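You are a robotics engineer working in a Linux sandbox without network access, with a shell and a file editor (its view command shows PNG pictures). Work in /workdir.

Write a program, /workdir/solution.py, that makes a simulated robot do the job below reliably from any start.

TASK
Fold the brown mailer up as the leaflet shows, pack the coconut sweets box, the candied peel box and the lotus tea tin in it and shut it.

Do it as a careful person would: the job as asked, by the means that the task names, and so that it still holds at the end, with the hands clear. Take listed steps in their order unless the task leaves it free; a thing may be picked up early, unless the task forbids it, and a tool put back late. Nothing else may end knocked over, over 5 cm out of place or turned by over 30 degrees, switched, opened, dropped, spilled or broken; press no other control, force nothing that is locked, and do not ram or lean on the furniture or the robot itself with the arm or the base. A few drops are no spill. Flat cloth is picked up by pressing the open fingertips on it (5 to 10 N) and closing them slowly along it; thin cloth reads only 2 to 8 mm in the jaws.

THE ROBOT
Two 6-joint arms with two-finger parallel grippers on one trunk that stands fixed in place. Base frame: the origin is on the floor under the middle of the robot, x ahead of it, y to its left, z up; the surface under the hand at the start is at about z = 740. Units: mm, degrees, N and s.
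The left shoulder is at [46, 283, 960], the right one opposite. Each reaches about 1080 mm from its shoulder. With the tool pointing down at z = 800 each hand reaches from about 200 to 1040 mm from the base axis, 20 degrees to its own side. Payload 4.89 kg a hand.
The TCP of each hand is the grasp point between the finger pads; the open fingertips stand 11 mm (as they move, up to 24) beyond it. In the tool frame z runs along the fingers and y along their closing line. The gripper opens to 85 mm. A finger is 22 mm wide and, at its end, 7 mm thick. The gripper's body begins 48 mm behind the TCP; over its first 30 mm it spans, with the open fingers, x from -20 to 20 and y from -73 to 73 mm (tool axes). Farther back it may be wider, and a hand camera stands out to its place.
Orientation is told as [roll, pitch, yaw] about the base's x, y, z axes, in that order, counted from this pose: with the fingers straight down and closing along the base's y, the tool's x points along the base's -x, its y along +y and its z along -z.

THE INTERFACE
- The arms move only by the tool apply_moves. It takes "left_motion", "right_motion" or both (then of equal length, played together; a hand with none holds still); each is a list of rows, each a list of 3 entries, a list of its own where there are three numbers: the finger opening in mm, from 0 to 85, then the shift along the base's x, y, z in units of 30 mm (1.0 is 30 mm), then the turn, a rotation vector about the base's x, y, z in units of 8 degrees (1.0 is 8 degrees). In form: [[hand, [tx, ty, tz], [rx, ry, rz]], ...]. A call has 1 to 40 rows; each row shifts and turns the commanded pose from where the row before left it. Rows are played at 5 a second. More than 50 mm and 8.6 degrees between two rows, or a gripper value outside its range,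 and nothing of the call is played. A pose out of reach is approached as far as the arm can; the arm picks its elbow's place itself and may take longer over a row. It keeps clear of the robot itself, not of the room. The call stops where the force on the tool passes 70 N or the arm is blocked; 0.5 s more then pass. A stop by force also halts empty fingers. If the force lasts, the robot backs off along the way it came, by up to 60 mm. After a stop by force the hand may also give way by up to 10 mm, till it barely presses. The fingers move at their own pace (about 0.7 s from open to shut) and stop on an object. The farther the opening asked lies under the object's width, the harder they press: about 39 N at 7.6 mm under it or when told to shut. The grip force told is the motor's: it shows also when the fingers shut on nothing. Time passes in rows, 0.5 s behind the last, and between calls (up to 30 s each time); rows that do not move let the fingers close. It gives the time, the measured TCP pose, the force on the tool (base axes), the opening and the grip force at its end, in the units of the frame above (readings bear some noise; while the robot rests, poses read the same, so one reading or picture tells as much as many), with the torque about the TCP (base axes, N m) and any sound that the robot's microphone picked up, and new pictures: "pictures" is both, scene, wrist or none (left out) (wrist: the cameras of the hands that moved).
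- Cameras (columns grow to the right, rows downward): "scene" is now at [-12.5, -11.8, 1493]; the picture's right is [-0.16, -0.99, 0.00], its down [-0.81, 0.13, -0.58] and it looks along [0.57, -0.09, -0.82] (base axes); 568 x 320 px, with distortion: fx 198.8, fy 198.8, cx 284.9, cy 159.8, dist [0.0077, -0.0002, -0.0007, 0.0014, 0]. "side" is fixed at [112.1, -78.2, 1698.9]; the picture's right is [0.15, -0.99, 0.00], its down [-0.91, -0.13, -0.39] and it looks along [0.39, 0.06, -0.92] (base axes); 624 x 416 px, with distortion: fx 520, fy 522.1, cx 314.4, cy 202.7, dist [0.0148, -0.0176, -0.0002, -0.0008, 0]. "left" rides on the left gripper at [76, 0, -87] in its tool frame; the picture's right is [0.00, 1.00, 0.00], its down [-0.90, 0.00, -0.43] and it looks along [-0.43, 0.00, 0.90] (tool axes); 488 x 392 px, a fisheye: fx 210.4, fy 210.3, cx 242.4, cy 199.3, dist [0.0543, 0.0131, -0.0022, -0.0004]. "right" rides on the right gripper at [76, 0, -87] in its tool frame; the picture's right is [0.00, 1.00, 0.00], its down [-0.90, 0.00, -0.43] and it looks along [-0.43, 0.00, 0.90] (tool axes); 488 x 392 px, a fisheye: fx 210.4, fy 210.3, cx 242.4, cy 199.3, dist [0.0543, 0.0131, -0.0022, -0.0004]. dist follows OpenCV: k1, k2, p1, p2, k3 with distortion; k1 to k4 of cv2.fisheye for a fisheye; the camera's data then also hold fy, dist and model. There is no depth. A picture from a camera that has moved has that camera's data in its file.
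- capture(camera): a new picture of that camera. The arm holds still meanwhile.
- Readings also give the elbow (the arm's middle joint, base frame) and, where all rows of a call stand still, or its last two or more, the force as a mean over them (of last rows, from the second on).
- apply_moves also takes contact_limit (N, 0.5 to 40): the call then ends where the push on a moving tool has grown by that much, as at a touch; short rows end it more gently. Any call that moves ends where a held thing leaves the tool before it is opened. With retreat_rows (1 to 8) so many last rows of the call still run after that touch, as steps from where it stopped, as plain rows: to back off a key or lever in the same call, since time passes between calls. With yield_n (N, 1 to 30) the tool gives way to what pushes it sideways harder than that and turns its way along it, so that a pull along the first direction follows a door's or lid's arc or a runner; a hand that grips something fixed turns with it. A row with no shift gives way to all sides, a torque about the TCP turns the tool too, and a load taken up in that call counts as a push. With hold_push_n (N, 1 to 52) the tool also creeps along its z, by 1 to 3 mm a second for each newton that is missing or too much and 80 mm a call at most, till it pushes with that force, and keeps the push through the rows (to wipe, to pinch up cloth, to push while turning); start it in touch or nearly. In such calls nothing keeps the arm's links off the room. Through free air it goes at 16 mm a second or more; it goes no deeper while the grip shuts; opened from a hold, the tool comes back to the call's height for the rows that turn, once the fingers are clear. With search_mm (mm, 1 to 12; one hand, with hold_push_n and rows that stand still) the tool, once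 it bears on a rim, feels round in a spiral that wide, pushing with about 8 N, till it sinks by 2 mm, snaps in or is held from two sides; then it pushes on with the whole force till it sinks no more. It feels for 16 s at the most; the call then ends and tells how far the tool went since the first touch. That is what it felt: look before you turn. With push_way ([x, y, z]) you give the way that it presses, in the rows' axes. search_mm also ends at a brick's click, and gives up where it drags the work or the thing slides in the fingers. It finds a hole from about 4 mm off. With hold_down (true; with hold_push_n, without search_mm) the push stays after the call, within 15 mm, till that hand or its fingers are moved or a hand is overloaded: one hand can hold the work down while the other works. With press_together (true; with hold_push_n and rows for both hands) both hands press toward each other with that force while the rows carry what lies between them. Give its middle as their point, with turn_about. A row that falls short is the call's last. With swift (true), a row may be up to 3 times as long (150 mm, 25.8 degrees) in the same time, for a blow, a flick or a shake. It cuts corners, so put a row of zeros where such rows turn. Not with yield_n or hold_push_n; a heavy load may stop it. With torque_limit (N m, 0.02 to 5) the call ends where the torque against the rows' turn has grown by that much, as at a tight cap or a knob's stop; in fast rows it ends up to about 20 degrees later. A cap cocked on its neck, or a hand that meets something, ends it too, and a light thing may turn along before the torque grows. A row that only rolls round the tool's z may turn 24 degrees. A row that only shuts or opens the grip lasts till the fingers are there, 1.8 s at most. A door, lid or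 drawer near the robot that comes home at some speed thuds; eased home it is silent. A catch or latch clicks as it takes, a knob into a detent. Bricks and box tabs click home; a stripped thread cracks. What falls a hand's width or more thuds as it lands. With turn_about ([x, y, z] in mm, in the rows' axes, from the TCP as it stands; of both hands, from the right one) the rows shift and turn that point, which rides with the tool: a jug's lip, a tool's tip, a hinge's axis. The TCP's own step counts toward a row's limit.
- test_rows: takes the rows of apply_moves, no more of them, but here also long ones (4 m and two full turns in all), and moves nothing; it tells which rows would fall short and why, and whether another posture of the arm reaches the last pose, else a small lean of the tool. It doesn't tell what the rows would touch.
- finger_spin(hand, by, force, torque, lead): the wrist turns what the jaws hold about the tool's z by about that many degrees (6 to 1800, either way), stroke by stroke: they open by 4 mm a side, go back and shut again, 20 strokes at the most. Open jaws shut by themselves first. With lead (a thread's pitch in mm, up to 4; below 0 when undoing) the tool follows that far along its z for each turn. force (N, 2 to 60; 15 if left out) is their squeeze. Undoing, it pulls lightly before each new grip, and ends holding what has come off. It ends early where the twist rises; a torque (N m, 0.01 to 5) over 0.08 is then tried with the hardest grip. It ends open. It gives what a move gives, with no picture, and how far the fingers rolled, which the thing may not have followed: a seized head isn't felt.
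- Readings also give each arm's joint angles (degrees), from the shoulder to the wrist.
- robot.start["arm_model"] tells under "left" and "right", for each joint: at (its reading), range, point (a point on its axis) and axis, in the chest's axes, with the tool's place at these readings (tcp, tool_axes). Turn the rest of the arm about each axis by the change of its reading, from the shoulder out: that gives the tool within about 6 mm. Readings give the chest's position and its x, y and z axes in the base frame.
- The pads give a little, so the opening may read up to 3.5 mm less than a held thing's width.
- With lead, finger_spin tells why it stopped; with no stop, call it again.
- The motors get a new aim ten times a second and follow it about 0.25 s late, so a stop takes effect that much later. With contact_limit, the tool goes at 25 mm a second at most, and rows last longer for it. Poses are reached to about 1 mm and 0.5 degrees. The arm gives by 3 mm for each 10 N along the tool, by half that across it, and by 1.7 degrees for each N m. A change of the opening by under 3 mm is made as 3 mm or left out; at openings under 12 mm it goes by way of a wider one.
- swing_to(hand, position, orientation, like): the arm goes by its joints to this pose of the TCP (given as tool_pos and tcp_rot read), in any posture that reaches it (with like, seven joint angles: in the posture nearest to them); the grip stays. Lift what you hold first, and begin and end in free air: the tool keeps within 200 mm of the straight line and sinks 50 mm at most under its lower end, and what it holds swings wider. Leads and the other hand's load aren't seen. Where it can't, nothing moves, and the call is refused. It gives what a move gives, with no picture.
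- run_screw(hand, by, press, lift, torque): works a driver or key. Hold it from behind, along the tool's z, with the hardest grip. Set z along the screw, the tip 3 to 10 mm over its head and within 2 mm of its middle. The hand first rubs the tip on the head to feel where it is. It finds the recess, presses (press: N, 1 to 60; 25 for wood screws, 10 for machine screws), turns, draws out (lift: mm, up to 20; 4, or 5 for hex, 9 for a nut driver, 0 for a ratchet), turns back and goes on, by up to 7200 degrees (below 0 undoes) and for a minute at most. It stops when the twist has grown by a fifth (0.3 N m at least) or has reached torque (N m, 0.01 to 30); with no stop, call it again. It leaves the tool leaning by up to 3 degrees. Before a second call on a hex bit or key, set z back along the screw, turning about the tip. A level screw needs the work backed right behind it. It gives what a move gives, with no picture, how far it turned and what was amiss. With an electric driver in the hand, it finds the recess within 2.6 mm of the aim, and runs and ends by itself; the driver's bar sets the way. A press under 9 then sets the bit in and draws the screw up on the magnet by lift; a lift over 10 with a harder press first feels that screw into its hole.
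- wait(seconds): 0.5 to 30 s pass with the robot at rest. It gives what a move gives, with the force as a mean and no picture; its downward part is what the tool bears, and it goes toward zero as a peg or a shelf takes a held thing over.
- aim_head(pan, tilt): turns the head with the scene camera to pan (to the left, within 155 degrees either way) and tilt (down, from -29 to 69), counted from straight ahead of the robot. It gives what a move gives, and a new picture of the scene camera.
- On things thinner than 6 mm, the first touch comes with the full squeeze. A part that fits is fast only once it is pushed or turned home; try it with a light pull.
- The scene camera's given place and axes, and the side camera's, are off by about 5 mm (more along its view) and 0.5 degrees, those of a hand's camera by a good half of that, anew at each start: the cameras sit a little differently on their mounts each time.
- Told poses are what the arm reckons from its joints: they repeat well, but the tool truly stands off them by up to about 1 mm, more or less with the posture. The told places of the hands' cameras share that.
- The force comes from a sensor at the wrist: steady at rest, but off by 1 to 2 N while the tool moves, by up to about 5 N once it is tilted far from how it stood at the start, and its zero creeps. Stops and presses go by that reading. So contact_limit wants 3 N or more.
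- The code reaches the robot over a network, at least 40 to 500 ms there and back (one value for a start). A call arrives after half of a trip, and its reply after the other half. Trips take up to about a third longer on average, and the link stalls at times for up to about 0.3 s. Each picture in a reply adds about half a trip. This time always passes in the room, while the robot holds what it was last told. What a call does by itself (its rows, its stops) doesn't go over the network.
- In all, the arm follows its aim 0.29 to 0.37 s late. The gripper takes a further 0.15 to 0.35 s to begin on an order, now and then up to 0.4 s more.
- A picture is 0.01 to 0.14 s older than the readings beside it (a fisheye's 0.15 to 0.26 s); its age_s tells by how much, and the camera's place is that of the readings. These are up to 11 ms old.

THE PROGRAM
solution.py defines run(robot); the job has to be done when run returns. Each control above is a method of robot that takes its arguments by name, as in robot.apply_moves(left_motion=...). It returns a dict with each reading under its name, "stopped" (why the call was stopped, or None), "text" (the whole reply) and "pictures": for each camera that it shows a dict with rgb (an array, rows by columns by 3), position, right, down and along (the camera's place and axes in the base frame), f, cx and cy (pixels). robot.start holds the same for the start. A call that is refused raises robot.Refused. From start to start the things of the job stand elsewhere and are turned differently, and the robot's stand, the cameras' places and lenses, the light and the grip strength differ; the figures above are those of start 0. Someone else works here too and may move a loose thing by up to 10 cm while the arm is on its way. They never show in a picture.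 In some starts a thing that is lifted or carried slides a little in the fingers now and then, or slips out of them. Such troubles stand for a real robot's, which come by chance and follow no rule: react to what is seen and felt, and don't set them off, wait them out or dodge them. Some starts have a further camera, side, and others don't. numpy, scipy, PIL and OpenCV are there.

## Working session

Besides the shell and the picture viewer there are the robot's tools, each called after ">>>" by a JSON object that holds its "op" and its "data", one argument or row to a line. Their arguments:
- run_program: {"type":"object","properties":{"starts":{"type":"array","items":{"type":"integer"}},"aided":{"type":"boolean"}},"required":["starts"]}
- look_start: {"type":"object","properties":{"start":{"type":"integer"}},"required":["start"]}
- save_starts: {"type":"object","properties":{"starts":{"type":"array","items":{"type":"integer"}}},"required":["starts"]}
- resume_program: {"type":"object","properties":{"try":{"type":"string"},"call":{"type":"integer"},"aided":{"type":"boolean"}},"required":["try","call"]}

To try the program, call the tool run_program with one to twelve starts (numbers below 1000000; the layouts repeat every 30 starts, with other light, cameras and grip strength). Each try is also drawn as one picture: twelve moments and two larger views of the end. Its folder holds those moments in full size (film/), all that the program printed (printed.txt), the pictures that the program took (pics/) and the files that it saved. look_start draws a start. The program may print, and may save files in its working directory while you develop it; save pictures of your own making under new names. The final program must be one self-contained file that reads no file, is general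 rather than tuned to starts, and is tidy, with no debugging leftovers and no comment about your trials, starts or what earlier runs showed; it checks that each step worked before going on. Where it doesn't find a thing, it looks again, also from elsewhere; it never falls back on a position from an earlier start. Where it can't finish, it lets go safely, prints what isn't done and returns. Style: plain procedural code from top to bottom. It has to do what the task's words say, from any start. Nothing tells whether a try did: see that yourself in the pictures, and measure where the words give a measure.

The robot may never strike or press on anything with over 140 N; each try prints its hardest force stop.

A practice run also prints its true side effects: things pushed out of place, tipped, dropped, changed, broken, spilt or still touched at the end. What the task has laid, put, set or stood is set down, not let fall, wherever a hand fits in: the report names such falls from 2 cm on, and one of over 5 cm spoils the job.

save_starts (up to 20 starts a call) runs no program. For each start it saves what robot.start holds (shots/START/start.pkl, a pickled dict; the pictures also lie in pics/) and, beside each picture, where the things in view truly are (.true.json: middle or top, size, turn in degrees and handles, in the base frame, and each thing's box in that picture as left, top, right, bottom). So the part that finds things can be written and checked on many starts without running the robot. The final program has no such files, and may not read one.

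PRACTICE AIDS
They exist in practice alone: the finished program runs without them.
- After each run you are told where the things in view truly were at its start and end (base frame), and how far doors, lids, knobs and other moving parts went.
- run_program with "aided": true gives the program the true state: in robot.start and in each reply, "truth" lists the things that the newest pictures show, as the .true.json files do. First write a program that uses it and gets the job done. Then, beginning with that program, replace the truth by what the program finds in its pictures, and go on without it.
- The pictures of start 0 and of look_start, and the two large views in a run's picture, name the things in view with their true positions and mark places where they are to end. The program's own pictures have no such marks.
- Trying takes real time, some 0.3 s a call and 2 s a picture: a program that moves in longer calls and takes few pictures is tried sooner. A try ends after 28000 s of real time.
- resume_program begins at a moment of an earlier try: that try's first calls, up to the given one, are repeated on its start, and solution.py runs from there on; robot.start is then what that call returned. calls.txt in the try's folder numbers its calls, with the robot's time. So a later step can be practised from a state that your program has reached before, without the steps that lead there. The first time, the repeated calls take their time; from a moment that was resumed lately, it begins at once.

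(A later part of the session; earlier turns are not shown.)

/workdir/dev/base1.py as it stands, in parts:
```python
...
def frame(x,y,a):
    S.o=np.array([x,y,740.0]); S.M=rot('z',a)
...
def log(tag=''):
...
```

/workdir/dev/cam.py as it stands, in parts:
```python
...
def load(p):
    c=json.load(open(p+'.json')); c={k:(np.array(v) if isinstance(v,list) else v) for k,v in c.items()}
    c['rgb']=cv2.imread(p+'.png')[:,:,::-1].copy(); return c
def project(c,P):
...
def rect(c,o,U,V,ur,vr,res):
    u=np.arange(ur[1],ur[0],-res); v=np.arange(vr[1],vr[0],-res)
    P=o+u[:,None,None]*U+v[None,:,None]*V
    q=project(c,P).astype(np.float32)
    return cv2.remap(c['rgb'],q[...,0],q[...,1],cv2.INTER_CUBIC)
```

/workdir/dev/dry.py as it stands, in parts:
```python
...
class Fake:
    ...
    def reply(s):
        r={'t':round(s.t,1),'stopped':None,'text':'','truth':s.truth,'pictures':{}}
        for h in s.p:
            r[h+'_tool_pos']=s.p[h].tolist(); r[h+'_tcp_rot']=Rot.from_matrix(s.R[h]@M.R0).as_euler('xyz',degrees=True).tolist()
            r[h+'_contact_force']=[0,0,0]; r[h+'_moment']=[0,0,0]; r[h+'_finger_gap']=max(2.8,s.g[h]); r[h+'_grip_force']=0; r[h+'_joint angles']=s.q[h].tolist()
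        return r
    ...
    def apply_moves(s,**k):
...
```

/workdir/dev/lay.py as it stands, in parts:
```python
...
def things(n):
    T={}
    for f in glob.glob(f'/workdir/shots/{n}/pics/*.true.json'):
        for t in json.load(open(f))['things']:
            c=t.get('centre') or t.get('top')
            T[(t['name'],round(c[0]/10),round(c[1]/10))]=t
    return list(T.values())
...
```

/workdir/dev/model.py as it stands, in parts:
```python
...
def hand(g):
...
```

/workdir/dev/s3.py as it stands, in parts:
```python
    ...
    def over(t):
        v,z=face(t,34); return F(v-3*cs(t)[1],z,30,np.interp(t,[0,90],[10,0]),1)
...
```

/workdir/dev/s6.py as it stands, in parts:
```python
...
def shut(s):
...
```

View /workdir/v/a.png

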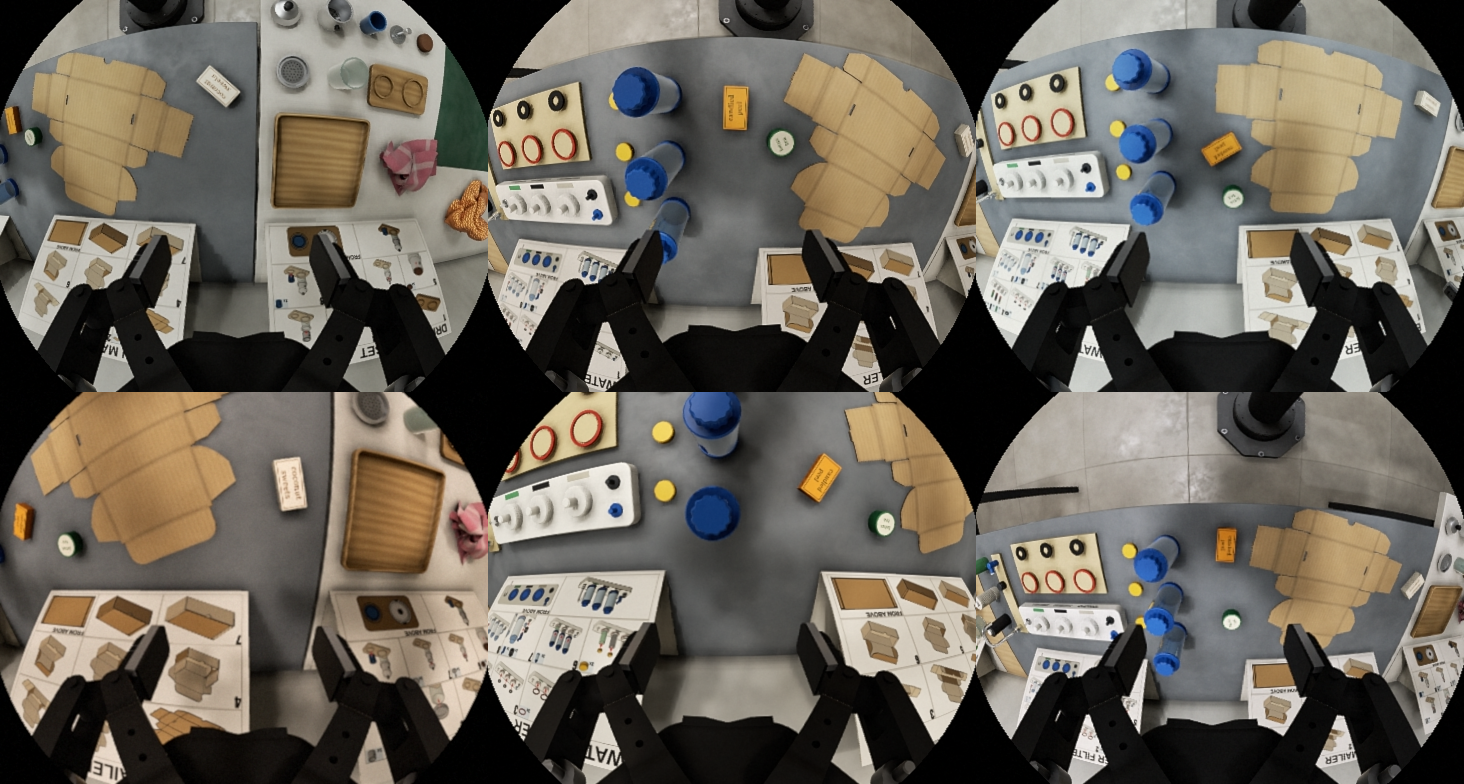

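```bash
cd /workdir && mkdir -p src && cat > src/p1_motion.py <<'E'
"""Fold the brown mailer, pack the three goods in it and shut it.

Most poses are given in the mailer's frame: the origin lies on the table under the middle
of its base, u points to the lid, v to the left and z up. A side is +1 (left) or -1 (right).
"""
from collections import namedtuple
from types import SimpleNamespace

import cv2
import numpy as np
from scipy.spatial.transform import Rotation

LEFT, RIGHT = 1, -1
HAND = {LEFT: 'left', RIGHT: 'right'}
DOWN = np.diag([-1.0, 1.0, -1.0])       # tool axes with the fingers straight down
TABLE_Z = 740.0

Pose = namedtuple('Pose', 'p R gap rows', defaults=(1,))     # TCP, tool axes, opening, least rows
Frame = namedtuple('Frame', 'x y turn')                      # a place on the table, base frame
S = SimpleNamespace()                                        # what is known of robot and scene


class Trouble(Exception):
    """A step did not work out."""


# ---------------------------------------------------------------- frames and poses

def rot(axis, degrees):
    return Rotation.from_euler(axis, degrees, degrees=True).as_matrix()


def cos_sin(degrees):
    return np.cos(np.radians(degrees)), np.sin(np.radians(degrees))


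def wrap(degrees, period=360):
    return (degrees + period / 2) % period - period / 2


def to_base(points, frame):
    return np.asarray(points, float) @ rot('z', frame.turn).T + [frame.x, frame.y, TABLE_Z]


def to_frame(points, frame):
    return (np.asarray(points, float) - [frame.x, frame.y, TABLE_Z]) @ rot('z', frame.turn)


def on_table(depth, left):
    """The frame that far behind the table's front edge and left of the work place's middle."""
    return Frame(*to_base((depth, left, 0), S.table)[:2], S.table.turn)


def axes(back=0, left=0, yaw=0):
    """Tool axes for a hand that is turned by yaw and leans back (+u) and to the left (+v)."""
    return rot('y', back) @ rot('x', -left) @ rot('z', yaw) @ DOWN


def finger_reach(gap):
    """How far the fingertips stand beyond the TCP at this opening."""
    return np.sqrt(57.5 ** 2 - (gap / 2 - 5.7) ** 2) - 33


def tip(point, R, gap=0, edge=(0, 0), rows=1):
    """The pose that puts a point of the fingertips' plane (tool x, y) at the given point."""
    return Pose(np.asarray(point, float) - R @ [*edge, finger_reach(gap)], R, gap, rows)


def shifted(pose, du=0, dv=0, dz=0, gap=None, rows=1):
    return Pose(pose.p + [du, dv, dz], pose.R, pose.gap if gap is None else gap, rows)


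def here(side):
    """The pose that this hand was last sent to."""
    aim = S.aim[side]
    return Pose(to_frame(aim.p, S.frame), rot('z', -S.frame.turn) @ aim.R, aim.gap)


# ---------------------------------------------------------------- moving

def reading(side, name):
    return np.array(S.reply[f'{HAND[side]}_{name}'], float)


def measured_pose(side, gap):
    return Pose(reading(side, 'tool_pos'), rot('xyz', reading(side, 'tcp_rot')) @ DOWN, gap)


def turn_between(a, b):
    return Rotation.from_matrix(b.R @ a.R.T).as_rotvec(degrees=True)


def subdivide(start, goal, step, turn):
    """Even rows from one set of poses to the next, for all moving hands together."""
    count = max(max(goal[s].rows, np.linalg.norm(goal[s].p - start[s].p) / step,
                    np.linalg.norm(turn_between(start[s], goal[s])) / turn) for s in goal)
    count = int(np.ceil(count - 1e-6))
    return [{s: Pose(start[s].p + (goal[s].p - start[s].p) * k / count,
                     Rotation.from_rotvec(turn_between(start[s], goal[s]) * k / count,
                                          degrees=True).as_matrix() @ start[s].R, goal[s].gap)
             for s in goal} for k in range(1, count + 1)]


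def move(ways, step=45, turn=8.4, carrying=False, **options):
    """Send the hands through their poses ({side: pose or poses}), step mm a row at most.

    Returns False where a touch (with contact_limit) or the loss of a carried thing ended it.
    """
    ways = {s: [way] if isinstance(way, Pose) else way for s, way in ways.items()}
    path, last = [], dict(S.aim)
    for i in range(max(map(len, ways.values()))):
        goal = {s: way[i] if i < len(way) else way[-1]._replace(rows=1) for s, way in ways.items()}
        goal = {s: w._replace(p=to_base(w.p, S.frame), R=rot('z', S.frame.turn) @ w.R)
                for s, w in goal.items()}
        path += subdivide(last, goal, step, turn)
        last = goal
    while path:
        path[:1] = subdivide(S.aim, path[0], 49, 8.5)
        rows = {f'{HAND[s]}_motion': [] for s in ways}
        for poses in path[:40]:
            for s, pose in poses.items():
                rows[f'{HAND[s]}_motion'].append([float(pose.gap), ((pose.p - S.aim[s].p) / 30).tolist(),
                                                  (turn_between(S.aim[s], pose) / 8).tolist()])
                S.aim[s] = pose
        S.reply = S.robot.apply_moves(**rows, **options)
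        S.clicked |= 'click' in S.reply['text']
        why = S.reply['stopped']
        for s in ways:
            if why or f'{HAND[s]} hand out of reach' in S.reply['text']:
                S.aim[s] = measured_pose(s, S.aim[s].gap)
        if not why:
            path = path[40:]
        elif 'left the tool' in why and not carrying:      # two fingertips lifted off the card
            path = path[min(int(why.split('row ')[1].split()[0]), len(path)) - 1:]
        elif 'left the tool' in why or 'contact_limit' in options:
            return False
        else:
            raise Trouble(f'a move was stopped ({why})')
    return True


def wait(seconds):
    S.reply = S.robot.wait(seconds=seconds)


def set_gap(side, gap):
    """Open or shut the fingers on the spot; returns the opening that they reach."""
    move({side: shifted(here(side), gap=gap, rows=2)})
    return float(reading(side, 'finger_gap'))


def press(touching, force):
    """Lower the hands from just above these touching poses till each presses with that force."""
    move({s: shifted(pose, dz=8) for s, pose in touching.items()}, step=25)
    unloaded = {s: reading(s, 'contact_force')[2] for s in touching}
    move({s: shifted(pose, dz=-force / 2.3) for s, pose in touching.items()}, step=6)
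    for _ in range(4):
        missing = {s: force + unloaded[s] - reading(s, 'contact_force')[2] for s in touching}
        if max(map(abs, missing.values())) < 1.5:
            return
        move({s: shifted(here(s), dz=np.clip(-missing[s] / 2.6, -2, 3)) for s in touching})
    if max(missing.values()) > force / 2:
        raise Trouble('the fingers found nothing to press on')
E
cat > src/p3_steps.py <<'E'


# ---------------------------------------------------------------- holding and moving the mailer

def outlook(side):
    """A pose clear of the raised lid from which this hand's camera sees the whole mailer."""
    return tip((10, 160 * side, 215), axes(back=-10), gap=60)


def inspect(*sides):
    """Raise these hands, look at the mailer and bring its place and folds up to date."""
    move({s: [shifted(here(s), dz=max(0, 170 - here(s).p[2])), outlook(s)._replace(rows=3)]
          for s in sides})
    find_mailer(sides)


def require(done, what):
    if not done:
        raise Trouble(what)


def slide_blank(goal):
    """Slide the flat blank to the goal, one fingertip on each of its side flaps."""
    for _ in range(6):
        inspect(LEFT, RIGHT)
        off = to_frame(to_base((0, 0, 0), S.frame), goal)
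        if abs(off[0]) < 2.5 and abs(off[1]) < 8 and abs(S.frame.turn - goal.turn) < 1.5:
            return
        flaps = {s: tip((0, 125 * s, CARD), axes()) for s in HAND}
        move({s: shifted(flaps[s], dz=60) for s in HAND})
        press(flaps, 5.5)
        pressing = {s: here(s) for s in HAND}
        S.frame = goal
        move(pressing, step=3.5, turn=1.5)
        move({s: shifted(pressing[s], dz=20) for s in HAND}, step=6)
    raise Trouble('the blank would not slide to the edge of the table')


def hold_front_wall(side):
    """This hand pinches the front wall near its own end, leaning away from the other hand."""
    grip = tip((-49, 50 * side, 19), axes(left=22 * side, yaw=-90 * side))
    move({side: [shifted(grip, -4, 25 * side, 70, gap=34), shifted(grip, -4, gap=34)]}, step=30)
    move({side: [shifted(grip, -2), shifted(grip, rows=2)]})
    require(1.5 < reading(side, 'finger_gap') < 7, 'the front wall is not in the jaws')


def release_front_wall(side):
    grip = here(side)
    move({side: [shifted(grip, gap=34), shifted(grip, -4, gap=34),
                 shifted(grip, -4, 25 * side, 70, gap=34)]}, step=30)


def carry_mailer(side, goal):
    """The hand that holds the mailer slides it to the goal."""
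    grip = here(side)
    S.frame = goal
    move({side: shifted(grip, dz=0.5)}, step=15)
    move({side: grip})


# ---------------------------------------------------------------- folding
# A crease keeps about 0.6 of the deepest angle that it is held at, so each is folded too far.

def fold_back_wall():
    """Raise back wall and lid. The front wall overhangs the table, so the blank can be rocked."""
    lever = to_frame(to_base((0, 0, 0), S.table), S.frame)[0] + 93.5

    def on_overhang(z, lean, rows=1):
        return tip((-93.5, 25, z), axes(lean, 0, -90), 85, (0, -42.5), rows)

    def on_base(z, rows=1):
        return tip((-8, 25, z), axes(4, 0, -90), 85, (0, 42.5), rows)

    def on_flap(z):
        return tip((0, 168, z), axes(0, 15, -90), 60, (11, 0))

    def under_tuck(angle):
        c, s = cos_sin(angle)
        under = np.interp(angle, [8, 15, 75, 105, 148], [24, 28, 22, 14, 7])
        R = rot('z', np.interp(angle, [60, 110], [22, 0])) @ axes(0, -np.interp(angle, [100, 150], [45, 15]), -90)
        return tip((49 + 169 * c + under * s, -63, max(12, 1.4 + 169 * s - under * c)), R)

    def behind_wall(angle, radius):
        c, s = cos_sin(angle)
        return tip((49 + radius * c + 1.4 * s, -40, 1.4 + radius * s - 1.4 * c), axes(15, 0, -90), 0, (0, -7))

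    move({LEFT: [on_overhang(40, -20), on_overhang(12, -20)],
          RIGHT: [shifted(under_tuck(8), 20, -60, 40), shifted(under_tuck(8), 20, -50)]})
    move({LEFT: on_overhang(CARD - 0.29 * lever, -21)}, step=4)
    move({RIGHT: under_tuck(8)}, step=20)
    move({LEFT: [on_overhang(CARD - 0.15 * lever, -9, 4), on_base(-6, 5)]})
    move({RIGHT: [under_tuck(a) for a in (*range(20, 91, 10), *range(80, 39, -10))]}, step=20)
    move({LEFT: [on_base(30), on_flap(30), on_flap(12)]})
    move({LEFT: on_flap(-5)}, step=6)
    move({RIGHT: [under_tuck(a) for a in range(50, 131, 10)]
          + [behind_wall(130, 150), behind_wall(132, 100), behind_wall(134, 44)]}, step=16)
    move({RIGHT: [behind_wall(a, 44) for a in (146, 152, 158)]}, step=4)
    wait(6)
    move({RIGHT: [behind_wall(*at) for at in ((140, 44), (120, 50), (120, 120), (100, 150), (75, 150))]},
         step=20)
    move({RIGHT: shifted(here(RIGHT), 20, -130, 30), LEFT: on_flap(60)})
    S.folds['back'] = 81


def fold_front_wall():
    """The right hand holds the base down; the left one lifts the overhanging wall from below."""
    def on_base(z):
        return tip((10, -52, z), axes(-17), 50, (11, 0))

    def on_wall(angle):
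        c, s = cos_sin(angle)
        R = axes(np.interp(angle, [0, 60, 140], [-18, -25, -35]), 0, -175)
        radius, beyond = (53.3, np.interp(angle, [0, 65], [16, 13])) if angle < 65 else (41, 0)
        point = np.array([-49 - radius * c - 1.4 * s, 60, 1.4 + radius * s - 1.4 * c])
        return tip(point + beyond * R[:, 2], R, 0, (11, 0))

    aside = tip((-30, -180, 200), axes(), 50)
    move({RIGHT: [aside, aside, on_base(60), on_base(12)],
          LEFT: [tip((-30, 180, 150), axes(yaw=-80)), tip((-60, 180, 100), axes(yaw=-90)),
                 tip((-110, 100, 50), axes(-15, 0, -175)), shifted(on_wall(0), -15, 0, 40)]})
    move({RIGHT: on_base(-8), LEFT: shifted(on_wall(0), -7, 0, -2)}, step=10)
    move({LEFT: [on_wall(a) for a in range(0, 61, 10)]}, step=6)
    move({LEFT: [on_wall(a) for a in (*range(70, 141, 10), 147)]}, step=8)
    wait(8)
    move({LEFT: [on_wall(a) for a in range(130, 69, -10)]}, step=10)
    move({LEFT: shifted(here(LEFT), -20, 0, 60), RIGHT: on_base(70)}, step=20)
    move({LEFT: tip((-50, 180, 150), axes(yaw=-90)), RIGHT: aside})
    S.folds['front'] = 80


def fold_ears(side):
    """Sweep the two ears of this side in over the base."""
    def back_ear(angle, u, v, z=16):
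        return tip((u, v * side, z), axes(np.interp(angle, [45, 110], [0, -20]),
                                          np.interp(angle, [90, 150], [38, 25]) * side, -90 * side))

    def front_ear(angle, u, v, z=16):
        return tip((u, v * side, z), axes(0, np.interp(angle, [90, 150], [30, 15]) * side))

    sweep = [back_ear(*at) for at in ((0, 79, 118), (20, 63, 124), (45, 40, 120), (70, 27, 111), (90, 20, 100),
                                      (110, 18, 89), (130, 19, 77), (140, 22, 70))]
    move({side: [back_ear(0, 90, 190, 90), back_ear(0, 90, 170, 30), back_ear(0, 90, 118)]}, step=30)
    move({side: sweep}, step=6)
    wait(3)
    move({side: sweep[6:3:-1] + [back_ear(80, 15, 125, 25), back_ear(80, 0, 160, 80)]}, step=12)
    sweep = [front_ear(*at) for at in ((0, -61, 118), (20, -53, 120), (45, -39, 119), (70, -27, 109),
                                       (90, -22, 98), (110, -17, 92), (130, -14, 81), (150, -18, 68))]
    move({side: [front_ear(0, -76, 150, 80), front_ear(0, -76, 118)]}, step=30)
    move({side: sweep}, step=6)
    wait(3)
    move({side: sweep[6:3:-1] + [front_ear(80, -22, 125, 25), front_ear(80, -22, 160, 80)]}, step=12)
    S.folds['back ear', side] = S.folds['front ear', side] = 85


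def square_back_wall(side):
    """Hold the lid upright for a while, so that the back ears lie low enough for the side walls."""
    def behind_lid(angle):
        c, s = cos_sin(angle)
        return tip((49 + 170 * c + 1.4 * s, 55 * side, 1.4 + 170 * s - 1.4 * c),
                   axes(30, 0, -90 * side), 0, (0, -7 * side))

    way = [tip((60, 190 * side, 200), axes(yaw=-45 * side)), tip((130, 140 * side, 220), axes(30, 0, -90 * side))]
    move({side: way + [shifted(behind_lid(70), dz=50), behind_lid(70)]})
    move({side: [behind_lid(a) for a in (80, 88, 93)]}, step=15)
    wait(5)
    move({side: [behind_lid(84), behind_lid(72)]}, step=15)
    move({side: way[::-1]})


def finger_edge(side, v, z, gap, lean, outer, rows=1):
    """The pose with the inner edge of the outer or the inner fingertip at v, z on this side."""
    return tip((0, v * side, z), axes(0, lean * side), gap, (0, (side if outer else -side) * gap / 2), rows)


def on_inner_wall(angle, radius):
    """Where (v, z) the upper face of the inner wall is once it has turned over by this angle."""
    c, s = cos_sin(angle)
    top_c, top_s = cos_sin(min(0.68 * angle, 90))
    return 93 - 7 * top_s - radius * s + 1.4 * c, 54.9 + 7 * top_c + radius * c + 1.4 * s


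def raise_side_wall(side):
    """The holding hand rolls the mailer to lift the flap; this hand raises it and bends it over."""
    def rolled(pose, angle):
        R, pivot = rot('x', angle * side), np.array([0, -93 * side, 1.4])
        return Pose(pivot + R @ (pose.p - pivot), R @ pose.R, pose.gap)

    def under_flap(angle):
        c, s = cos_sin(angle)
        lean = np.interp(angle, [0, 25, 90], [42, 28, 10])
        lean_c, lean_s = cos_sin(lean)
        return finger_edge(side, 93 + 114.5 * c + 1.4 * s - 15 * lean_s, 1.4 + 114.5 * s - 1.4 * c - 15 * lean_c,
                           30, lean, True)

    def bending(angle):
        v, z = on_inner_wall(angle, 34)
        return finger_edge(side, v - 3 * cos_sin(angle)[1], z, 30, np.interp(angle, [0, 90], [10, 0]), True)

    grip, first = here(-side), rolled(under_flap(0), 10)
    move({-side: rolled(grip, 10), side: shifted(first, 0, 15 * side, 70)}, step=30)
    move({side: shifted(first, 0, 15 * side, -5)}, step=30)
    move({side: [rolled(under_flap(a), 10 - a / 3) for a in (0, 10, 20, 30)],
          -side: [rolled(grip, 10 - a / 3) for a in (0, 10, 20, 30)]}, step=8)
    move({side: [under_flap(a) for a in range(40, 91, 10)]}, step=12)
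    move({side: [bending(a) for a in range(15, 106, 15)]}, step=8)
    wait(3)
    move({side: [bending(75), bending(45), finger_edge(side, 100, 105, 30, 10, True),
                 finger_edge(side, 150, 115, 30, 25, True)]}, step=15)


def lock_side_wall(side):
    """Roll the inner wall down over the ears and pinch the double wall till its tab is in the slot."""
    move({side: [finger_edge(side, 150, z, 58, 45, False) for z in (115, 85)]}, step=30)
    move({side: [finger_edge(side, v, z, 58, 45, False) for v, z in ((125, 86), (93, 90), on_inner_wall(50, 36))]},
         step=10)
    S.clicked = False
    for angle, radius, lean, gap in ((70, 36, 40, 58), (90, 36, 33, 58), (105, 37, 22, 52), (120, 39, 12, 46),
                                     (135, 42, 4, 40), (150, 45, 0, 33)):
        move({side: finger_edge(side, *on_inner_wall(angle, radius), gap, lean, False, 3)}, step=8)
    for gap, z in ((24, 13), (17, 13.5), (11, 14), (4, 14)):
        move({side: finger_edge(side, 94.6 - max(gap, 10) / 2 - gap / 2, z, gap, 0, False, 4)})
    move({side: [tip((0, 89.5 * side, 14), axes(), 30, rows=5), tip((0, 89.5 * side, 80), axes(), 30)]}, step=20)
    S.folds['outer', side], S.folds['top', side], S.folds['inner', side] = 90, 81, 98
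    S.folds['front'] = S.folds['back'] = S.folds['back ear', side] = S.folds['front ear', side] = 90


def fold_wing(side):
    """The far hand steadies the lid by its top edge while this one sweeps the wing in."""
    def on_wing(angle):
        c, s = cos_sin(angle)
        normal = np.array([c, s * side, 0])
        R = axes(np.interp(angle, [0, 90, 150], [0, -12, -20]), np.interp(angle, [0, 90, 150], [28, 20, 5]) * side)
        corner = np.abs(normal @ R)[:2] @ [11, 7]
        return tip(np.array([50 - 34 * s, (82 + 34 * c) * side, 108]) + normal * (1.4 + corner), R)

    grip = tip((50, -30 * side, 130), axes(0, -18 * side, 90 * side))
    above = shifted(grip, 0, -25 * side, 78, gap=44)
    move({-side: [tip((0, -170 * side, 230), axes(yaw=45 * side), 44), above],
          side: [tip((40, 200 * side, 200), axes(left=10 * side)), shifted(on_wing(0), 24, 25 * side, 50)]})
    move({-side: shifted(grip, gap=44), side: shifted(on_wing(0), 24)}, step=25)
    require(1.5 < set_gap(-side, 0) < 7, 'the lid is not in the jaws')
    move({side: [on_wing(a) for a in (*range(0, 151, 15), 162)]}, step=7)
    wait(6)
    move({side: [on_wing(a) for a in (140, 115, 90, 80)] + [shifted(on_wing(80), -20, 50 * side, 60)]}, step=12)
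    set_gap(-side, 44)
    move({-side: above, side: tip((-30, 230 * side, 230), axes())}, step=30)
    S.folds['wing', side] = 94


def hold_side_wall():
    grip = tip((-18, -89.3, 33), axes(-20), 9)
    move({RIGHT: [tip((-50, -170, 140), axes(-10), 34), shifted(grip, -16, 0, 45, gap=34)]})
    move({RIGHT: shifted(grip, gap=34)}, step=20)
    require(7 < set_gap(RIGHT, 3) < 13, 'the side wall is not in the jaws')


def release_side_wall():
    set_gap(RIGHT, 34)
    move({RIGHT: shifted(here(RIGHT), -16, 0, 45)}, step=25)


def crease_tuck_flap():
    """Pinch the tuck flap and tip it forward. It is left springy, so that it jams the lid shut."""
    grip = tip((50, 25, 161), axes(0, 15, -90))

    def bent(pitch, lid_back):
        R, (c, s) = rot('y', -pitch), cos_sin(lid_back)
        hinge = np.array([49.5 + 95.6 * s + 0.12 * lid_back, 0, 53.4 + 95.6 * c])
        return Pose(hinge + R @ (grip.p - [49.5, 0, 149]), R @ grip.R, 0)

    move({LEFT: [tip((0, 170, 240), axes(yaw=-45), 34), shifted(grip, 0, 15, 50, gap=34)]})
    move({LEFT: shifted(grip, gap=34)}, step=25)
    require(1.5 < set_gap(LEFT, 0) < 7, 'the tuck flap is not in the jaws')
    move({LEFT: [bent(pitch, pitch / 10) for pitch in (*range(10, 71, 10), 76)]}, turn=6)
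    move({LEFT: [bent(76, back) for back in (14, 20, 25)]}, step=4)
    wait(5)
    move({LEFT: [bent(70, 12), bent(60, 0)]}, step=8, turn=6)
    set_gap(LEFT, 30)
    grip = here(LEFT)
    move({LEFT: [shifted(grip, *(-55 * grip.R[:, 2])), tip((-10, 40, 235), axes(0, 15, -90), 30)]}, step=25)
    S.folds['tuck'] = 56


def shut_lid():
    """The left hand brings lid and tuck flap down; a right finger on the rim leads the flap in."""
    def on_rim(u, z, v=48):
        return tip((u, -v, z), axes(-10, -26), 0, (-11, 0))

    def on_tuck(angle, off=1.4):
        c, s = cos_sin(angle)
        return tip((49.5 - 33 * s + off * c, 28, 149 + 33 * c + off * s), axes(42, 0, -90), 46, (0, -23))

    def on_lid(angle, gap, lean, off=1.4, rows=1):
        c, s = cos_sin(angle)
        return tip((49.5 - 50 * s + off * c, 28, 53.4 + 50 * c + off * s), axes(lean, 0, -90), gap, (0, gap / 2), rows)

    move({RIGHT: on_rim(-38, 75),
          LEFT: [tip((20, 130, 240), axes(10, 0, -90), 46), shifted(on_tuck(50), 10, 0, 45), on_tuck(50, 10)]}, step=30)
    require(not move({RIGHT: on_rim(-38, 48)}, step=3, contact_limit=5), 'the finger missed the front rim')
    move({RIGHT: shifted(here(RIGHT), dz=-4)})
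    move({LEFT: [on_tuck(a) for a in (55, 65, 75, 85, 95, 105, 118)] + [on_lid(0, 46, 42)]}, step=4)
    move({LEFT: [on_lid(a, 46, 42 - a) for a in (10, 20, 30, 40, 48, 54)]}, step=6, turn=4)
    move({LEFT: [on_lid(55, 51, -10, rows=2), on_lid(56, 58, -6, rows=2), on_lid(57, 68, -3, rows=2),
                 on_lid(58, 72, 0, rows=2)]}, turn=4)
    require(move({LEFT: [on_lid(a, 72, 0) for a in (64, 70, 74)]}, step=3, contact_limit=20), 'the lid jams')
    move({RIGHT: [on_rim(-40, 61, 58), on_rim(-52, 63, 90), on_rim(-80, 100, 140)]}, step=8)
    require(move({LEFT: [on_lid(a, 72, 0) for a in (80, 86, 90, 94)]}, step=3, contact_limit=20), 'the lid jams')
    move({LEFT: on_lid(94, 72, 0, -3.6)}, step=2)
    wait(8)
    move({LEFT: [on_lid(a, 72, 0) for a in (90, 80, 70)] + [shifted(on_lid(70, 72, 0), dz=50)]}, step=5)
    S.folds['lid'] = S.folds['tuck'] = 90
E
grep -n "BW=\|FW=" runs/025_start0/log.txt | cut -c1-200 | head -50; ls runs | tail -3; cat runs/031_start0/log.txt | cut -c1-200 | head -40
```

```text
4:[seesaw] t=22 lF[2,0,2] rF[-1,0,0] FW=-2 M[-2,0,16] a0 tilt12
5:[under] t=23 lF[2,0,2] rF[-1,0,0] FW=-2 M[-2,0,16] a0 tilt12
6:[hold] t=26 lF[4,1,11] rF[-1,-1,-1] FW=0 BW=8 L=6 RLW=0 M[-1,0,1] a1 tilt0
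7:[top] t=30 lF[2,0,10] rF[-1,0,0] BW=82 L=9 TF=2 RLW=0 M[-3,0,1] a1 tilt0
8:[back] t=32 lF[2,0,10] rF[-2,0,0] BW=37 L=1 TF=2 RLW=0 M[-3,0,1] a1 tilt0
9:[flap] t=36 lF[-2,-1,19] rF[-2,0,0] BW=36 L=1 TF=2 RLW=0 M[-5,1,2] a1 tilt0
10:[up] t=40 lF[-2,-1,19] rF[0,0,1] BW=113 L=9 TF=2 RLW=0 M[-6,1,6] a1 tilt3
11:[slid] t=44 lF[-2,-1,19] rF[1,0,3] BW=127 L=1 RBE=0 M[-6,1,1] a1 tilt0
12:[top146] t=46 lF[-1,0,19] rF[2,0,8] BW=137 L=1 RBE=-2 LBE=-2 M[-6,1,1] a1 tilt0
13:[top152] t=47 lF[-2,-1,18] rF[3,-2,12] BW=140 L=1 RBE=-6 LBE=-6 M[-6,1,1] a1 tilt0
14:[top158] t=48 lF[-2,0,19] rF[3,-4,19] BW=143 L=1 RBE=-12 LBE=-12 M[-6,1,1] a1 tilt0
15:[top] t=53 lF[-1,0,19] rF[1,-2,13] BW=147 L=1 RBE=-25 M[-6,1,1] a1 tilt0
16:[back] t=57 lF[-2,-1,19] rF[0,0,0] BW=85 L=1 TF=1 RBE=-9 M[-6,1,2] a1 tilt0
18:[free] t=59 lF[0,-1,0] rF[-1,0,0] BW=85 L=1 LBE=-9 LFE=1 LIW=1 LLW=-8 LOW=-0 LWT=-1 RBE=-9 RLW=0 TF=1 M[-6,1,2] a1 tilt0
19:[hold] t=67 lF[1,0,0] rF[-2,-2,26] FW=0 M[0,0,1] a1 tilt0
20:[top] t=73 lF[-4,1,8] rF[-1,-2,25] FW=138 LFE=-6 RFE=-6 M[2,1,1] a0 tilt0
21:[back] t=84 lF[1,0,0] rF[0,-2,26] FW=82 M[2,1,1] a0 tilt0
23:[free] t=86 lF[1,0,-1] rF[0,0,0] BW=84 FW=82 L=1 LFE=-1 RBE=-9 RFE=-1 RIW=-0 RLW=0 ROW=0 RWT=0 TF=1 M[2,1,1] a0 tilt0
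24:[grab 2.8] t=94 lF[0,0,0] rF[0,0,0] FW=90 M[0,0,2] a0 tilt0
25:[carried] t=97 lF[-1,-1,1] rF[0,1,0] FW=90 BW=83 M[0,0,2] a0 tilt0
26:[at] t=100 lF[0,0,0] rF[-1,0,0] RBE=-9 BW=82 M[1,0,2] a0 tilt0
27:[be] t=106 lF[0,0,0] rF[-2,-1,0] RBE=136 BW=81 FW=89 M[1,1,2] a0 tilt0
28:[held] t=109 lF[0,0,0] rF[-2,0,0] RBE=136 BW=80 M[1,1,2] a0 tilt0
29:[free] t=113 lF[0,0,0] rF[-1,0,-1] RBE=77 BW=79 M[0,0,2] a0 tilt0
30:[fe] t=122 lF[-1,0,1] rF[0,-1,0] RFE=146 RBE=77 FW=90 M[0,1,2] a0 tilt0
32:[free] t=129 lF[0,0,1] rF[-1,0,0] RFE=83 RBE=77 BW=79 M[0,0,2] a0 tilt0
33:[letgo] t=131 lF[0,-1,0] rF[-1,0,0] FW=82 LFE=-1 LLW=-8 LOW=1 LWT=-0 RBE=77 RFE=83 RIW=-0 RLW=10 ROW=0 RWT=0 M[0,0,1] a0 tilt0
34:[grab 2.8] t=138 lF[0,-1,0] rF[-1,0,1] FW=90 M[0,0,2] a0 tilt0
35:[at] t=141 lF[0,0,1] rF[-1,0,0] LBE=-9 BW=79 M[0,0,2] a0 tilt0
36:[be] t=146 lF[0,1,0] rF[0,-1,0] LBE=140 BW=84 FW=90 M[0,0,2] a0 tilt0
37:[held] t=150 lF[0,1,0] rF[-1,0,0] LBE=140 BW=84 M[0,0,2] a0 tilt0
39:[fe] t=162 lF[0,0,0] rF[-2,-1,0] LFE=145 LBE=80 FW=90 M[0,0,2] a0 tilt0
045_start0
046_start0
047_start0
[pick 43.5] t=300 lF[0,-1,0] rF[0,0,1]  M[0,0,1] a0 tilt0
    coco[13, 206, 11],-151,0 cand[82, -347, 10],49,0
STOP stopped in row 9 (right hand): the held thing left the tool;
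    coco[13, 206, 11],-151,0 cand[82, -347, 10],49,0
STOP stopped in row 4 (right hand): the force on the tool changed
[down] t=311 lF[0,-1,0] rF[0,0,1] BW=89 L=-1 M[0,0,1] a0 tilt0
    coco[13, 206, 11],-151,0 cand[82, -347, 10],49,0
[placed] t=314 lF[0,-1,0] rF[0,0,0] BW=89 L=-1 M[0,1,1] a0 tilt0
    coco[13, 206, 11],-151,0 cand[82, -347, 10],49,0 lotu[123, -264, 12],27,0
[pick 36.0] t=330 lF[1,0,0] rF[0,0,0]  M[0,1,1] a0 tilt0
    coco[13, 206, 52],-151,0 cand[82, -347, 10],49,0 lotu[123, -264, 12],27,0
    coco[3, 30, 28],-180,0 cand[82, -347, 10],49,0 lotu[123, -264, 12],27,0
[down] t=338 lF[0,0,3] rF[-1,0,0] BW=89 L=-1 M[0,1,1] a0 tilt0
    coco[3, 30, 14],-180,0 cand[82, -347, 10],49,0 lotu[123, -264, 12],27,0
[placed] t=341 lF[1,0,0] rF[-1,0,0] BW=89 L=-1 M[0,1,1] a0 tilt0
    coco[4, 58, 14],173,0 cand[82, -347, 10],49,0 lotu[123, -264, 12],27,0
[pick 36.0] t=358 lF[0,0,0] rF[0,0,0]  M[0,1,1] a0 tilt0
    coco[4, 58, 14],173,0 cand[82, -346, 51],49,0 lotu[123, -264, 12],27,0
    coco[4, 58, 14],173,0 cand[0, -6, 24],-180,0 lotu[123, -264, 12],27,0
STOP stopped in row 4 (right hand): the force on the tool changed
[down] t=368 lF[0,0,0] rF[1,0,1] BW=89 L=-1 M[1,1,1] a0 tilt0
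    coco[5, 58, 14],173,0 cand[0, -6, 13],-180,0 lotu[123, -264, 12],27,0
[placed] t=372 lF[0,-1,0] rF[0,0,0] BW=89 L=-1 M[1,1,1] a0 tilt0
    coco[5, 58, 14],173,0 cand[0, -6, 13],-180,0 lotu[123, -264, 12],27,0
```

```bash
cd /workdir && cat > dev/t6.py <<'E'
import sys,cv2,numpy as np
sys.path.insert(0,'/workdir/dev'); from lay import things; import cam
from model import rot
for n in range(30):
    T=things(n); g=lambda k:[t for t in T if t['name']==k]
    m=g('brown mailer')[0]; o=np.array(m['centre'],float); M=rot('z',m['yaw']+90)
    for h in('left','right'):
        c=cam.load(f'/workdir/shots/{n}/pics/000_{h}'); im=c['rgb'].astype(float)+2
        def col(P):
            q=cam.project(c,np.array(P,float)); q=q[(q[:,1]<225)&(q[:,1]>2)&(np.hypot(q[:,0]-243,q[:,1]-199)<235)]
            if len(q)<len(P)*.6: return None
            x=im[q[:,1].astype(int),q[:,0].astype(int)]; return np.median(np.c_[np.log(x[:,0]/x[:,2]),np.log(x[:,1]**2/x[:,0]/x[:,2])/2,np.log(x[:,1])],0)
        r=np.random.RandomState(0)
        card=col(o+(r.rand(200,3)*[180,150,0]+[-90,-75,1])@M.T)
        tab=col(o+np.array([[u,v*s,-1] for u in (-80,-70,80,90,110,130) for v in (150,170) for s in (1,-1)])@M.T)
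        if card is None or tab is None: continue
        f=lambda x:'       -         ' if x is None else '%5.2f %5.2f %5.2f'%tuple(x-tab)
        it=[col(np.array(g(k)[0]['centre'])+(r.rand(80,3)-.5)*[w,w,0]+[0,0,11]) for k,w in (('coconut sweets box',30),('candied peel box',30),('lotus tea tin',24))]
        print(f'{n:2}{h[0]} tab','%5.2f %5.2f %5.2f'%tuple(tab),'|card',f(card),'|co',f(it[0]),'|ca',f(it[1]),'|tin',f(it[2]))
E
python3 dev/t6.py
```

```text
 0l tab -0.03  0.02  4.82 |card  0.53  0.09  0.24 |co  0.18  0.01  0.46 |ca  1.49  0.38  0.11 |tin  0.17  0.05  0.38
 0r tab -0.02  0.02  4.78 |card  0.54  0.09  0.31 |co        -          |ca  1.44  0.37  0.22 |tin  0.17  0.04  0.50
 1l tab -0.03  0.02  4.50 |card  0.50  0.08  0.56 |co  0.16  0.01  0.76 |ca        -          |tin  0.15  0.05  0.70
 1r tab  0.02  0.02  4.47 |card  0.49  0.08  0.60 |co        -          |ca  1.28  0.32  0.56 |tin  0.14  0.04  0.77
 2l tab -0.07  0.04  4.79 |card  0.60  0.08  0.22 |co  0.18  0.01  0.57 |ca  1.59  0.36  0.10 |tin  0.15  0.04  0.56
 2r tab -0.04  0.02  4.70 |card  0.60  0.08  0.29 |co        -          |ca  1.48  0.32  0.17 |tin  0.14  0.03  0.66
 3l tab  0.04  0.01  4.69 |card  0.59  0.08  0.31 |co  0.18  0.02  0.62 |ca  2.00  0.43 -0.15 |tin  0.11  0.05  0.75
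 3r tab  0.00  0.01  4.55 |card  0.59  0.08  0.36 |co        -          |ca  1.93  0.43  0.03 |tin  0.11  0.04  0.81
 4r tab -0.10  0.02  4.95 |card  0.44  0.07  0.25 |co  0.19  0.01  0.40 |ca  1.60  0.40 -0.07 |tin  0.17  0.04  0.39
 5l tab -0.03  0.03  4.81 |card  0.60  0.09  0.22 |co  0.20  0.01  0.46 |ca  1.80  0.44  0.09 |tin  0.16  0.04  0.54
 5r tab -0.08  0.04  4.56 |card  0.61  0.08  0.26 |co  0.20  0.01  0.54 |ca  1.84  0.46  0.17 |tin  0.15  0.03  0.65
 6l tab  0.04 -0.01  4.96 |card  0.40  0.09  0.24 |co  0.12  0.02  0.36 |ca  1.39  0.39  0.01 |tin  0.12  0.06  0.31
 6r tab  0.10 -0.00  5.11 |card  0.30  0.13  0.36 |co -0.00  0.05  0.43 |ca  1.33  0.43  0.12 |tin  0.06  0.06  0.42
 8l tab -0.03 -0.02  4.89 |card  0.42  0.08  0.36 |co  0.19  0.03  0.41 |ca  1.50  0.37  0.10 |tin  0.14  0.05  0.50
 9r tab -0.11 -0.01  4.86 |card  0.42  0.07  0.33 |co  0.17  0.02  0.43 |ca  1.92  0.47 -0.19 |tin  0.14  0.03  0.50
10l tab -0.18  0.00  4.84 |card  0.47  0.08  0.27 |co  0.18  0.01  0.45 |ca        -          |tin  0.14  0.03  0.60
12l tab  0.03 -0.01  4.58 |card  0.62  0.09  0.12 |co  0.20  0.03  0.40 |ca  1.88  0.48  0.00 |tin  0.10  0.03  0.63
13r tab -0.09 -0.00  4.61 |card  0.51  0.09  0.41 |co  0.18  0.01  0.56 |ca  1.63  0.34 -0.06 |tin  0.17  0.04  0.56
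14l tab  0.11 -0.01  4.52 |card  0.54  0.10  0.44 |co  0.14  0.02  0.72 |ca  2.09  0.51  0.02 |tin  0.06  0.03  0.82
14r tab  0.03  0.01  4.53 |card  0.55  0.09  0.39 |co  0.14  0.02  0.64 |ca  2.07  0.51 -0.03 |tin        -         
15r tab -0.07  0.03  4.77 |card  0.45  0.08  0.31 |co  0.18  0.01  0.41 |ca  1.93  0.47 -0.12 |tin  0.11  0.02  0.57
16l tab  0.01 -0.01  4.48 |card  0.61  0.08  0.34 |co  0.20  0.02  0.74 |ca  1.47  0.35  0.41 |tin        -         
16r tab -0.07  0.01  4.70 |card  0.61  0.08  0.32 |co        -          |ca  1.44  0.34  0.37 |tin        -         
17l tab -0.03  0.00  4.88 |card  0.50  0.09  0.33 |co  0.19  0.02  0.45 |ca        -          |tin  0.11  0.03  0.63
18l tab -0.08 -0.02  4.63 |card  0.59  0.09  0.25 |co  0.25  0.03  0.45 |ca  1.70  0.43  0.17 |tin        -         
18r tab -0.06 -0.01  4.68 |card  0.59  0.09  0.26 |co        -          |ca  1.79  0.47  0.20 |tin        -         
19l tab -0.01 -0.01  4.80 |card  0.42  0.08  0.42 |co  0.18  0.03  0.51 |ca  1.20  0.34  0.39 |tin  0.09  0.03  0.66
20l tab  0.22  0.02  4.44 |card  0.53  0.08  0.48 |co        -          |ca  1.70  0.36  0.17 |tin  0.06  0.02  0.78
20r tab  0.02  0.03  4.54 |card  0.55  0.08  0.49 |co        -          |ca  1.72  0.40  0.23 |tin  0.10  0.01  0.83
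21l tab -0.18 -0.00  5.06 |card  0.49  0.08  0.23 |co  0.21  0.02  0.40 |ca        -          |tin  0.16  0.03  0.49
21r tab -0.06 -0.00  4.80 |card  0.50  0.07  0.34 |co  0.23  0.02  0.42 |ca  1.25  0.30  0.26 |tin  0.16  0.03  0.60
22l tab  0.08  0.01  4.76 |card  0.51  0.08  0.31 |co  0.20  0.00  0.45 |ca        -          |tin  0.14  0.03  0.54
23l tab  0.00  0.01  4.44 |card  0.55  0.09  0.56 |co  0.16  0.01  0.76 |ca        -          |tin  0.15  0.05  0.78
23r tab  0.02  0.02  4.69 |card  0.54  0.09  0.39 |co        -          |ca  1.61  0.30 -0.06 |tin  0.14  0.05  0.58
24l tab  0.03  0.00  4.97 |card  0.50  0.09  0.25 |co  0.14  0.02  0.49 |ca  1.62  0.41  0.01 |tin  0.09  0.04  0.54
24r tab  0.00  0.01  4.85 |card  0.52  0.08  0.29 |co  0.16  0.01  0.50 |ca  1.56  0.39  0.12 |tin  0.10  0.02  0.59
25l tab -0.04  0.03  4.70 |card  0.57  0.08  0.39 |co  0.19  0.01  0.63 |ca  1.07  0.11  0.03 |tin  0.10  0.02  0.79
25r tab -0.06  0.00  4.58 |card  0.57  0.08  0.48 |co  0.20  0.01  0.68 |ca  1.71  0.37  0.21 |tin        -         
26l tab  0.01  0.02  4.79 |card  0.48  0.09  0.28 |co  0.12  0.00  0.50 |ca        -          |tin  0.07  0.02  0.56
26r tab  0.01  0.01  4.84 |card  0.48  0.08  0.33 |co  0.10 -0.00  0.59 |ca        -          |tin  0.08  0.02  0.59
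27l tab -0.07 -0.01  4.85 |card  0.54  0.08  0.32 |co  0.18  0.01  0.55 |ca  1.89  0.43 -0.09 |tin        -         
27r tab -0.02  0.01  4.57 |card  0.54  0.08  0.41 |co  0.19  0.01  0.60 |ca  1.88  0.45  0.11 |tin  0.13  0.04  0.70
28r tab  0.01  0.02  4.86 |card  0.51  0.08  0.30 |co  0.18  0.00  0.43 |ca  1.89  0.41 -0.25 |tin  0.12  0.01  0.56
29l tab -0.07  0.02  4.60 |card  0.58  0.08  0.42 |co  0.18  0.02  0.70 |ca  1.67  0.34  0.14 |tin        -         
29r tab -0.02  0.05  4.44 |card  0.58  0.07  0.45 |co  0.20  0.01  0.51 |ca  2.08  0.49  0.15 |tin        -         
```

```bash
cd /workdir && ls runs/031_start0/pics/*.png | tail -12; python3 - <<'E'
import sys,cv2,numpy as np,glob
sys.path.insert(0,'/workdir/dev'); from lay import things; import cam
rows=[]
for k,h in (('lotus tea tin','right'),('candied peel box','right'),('coconut sweets box','left')):
    ims=[]
    for n in (0,1,2,3,4,6,9,13):
        t=[t for t in things(n) if t['name']==k][0]; c=cam.load(f'/workdir/shots/{n}/pics/000_{h}')
        ims.append(cam.rect(c,np.array(t['centre'])+[0,0,11.],np.array([1.,0,0]),np.array([0,1.,0]),(-55,55),(-55,55),.6)[:183,:183,::-1])
    rows.append(np.hstack(ims))
f=sorted(glob.glob('runs/031_start0/pics/*_right.png'))[-2:]+sorted(glob.glob('runs/031_start0/pics/*_left.png'))[-1:]
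rows.append(np.hstack([cv2.imread(x) for x in f]))
cv2.imwrite('v/a.png',np.vstack(rows))
E
```

```text
runs/031_start0/pics/157_scene.png
runs/031_start0/pics/171_right.png
runs/031_start0/pics/186_left.png
runs/031_start0/pics/198_right.png
runs/031_start0/pics/199_right.png
runs/031_start0/pics/199_scene.png
```

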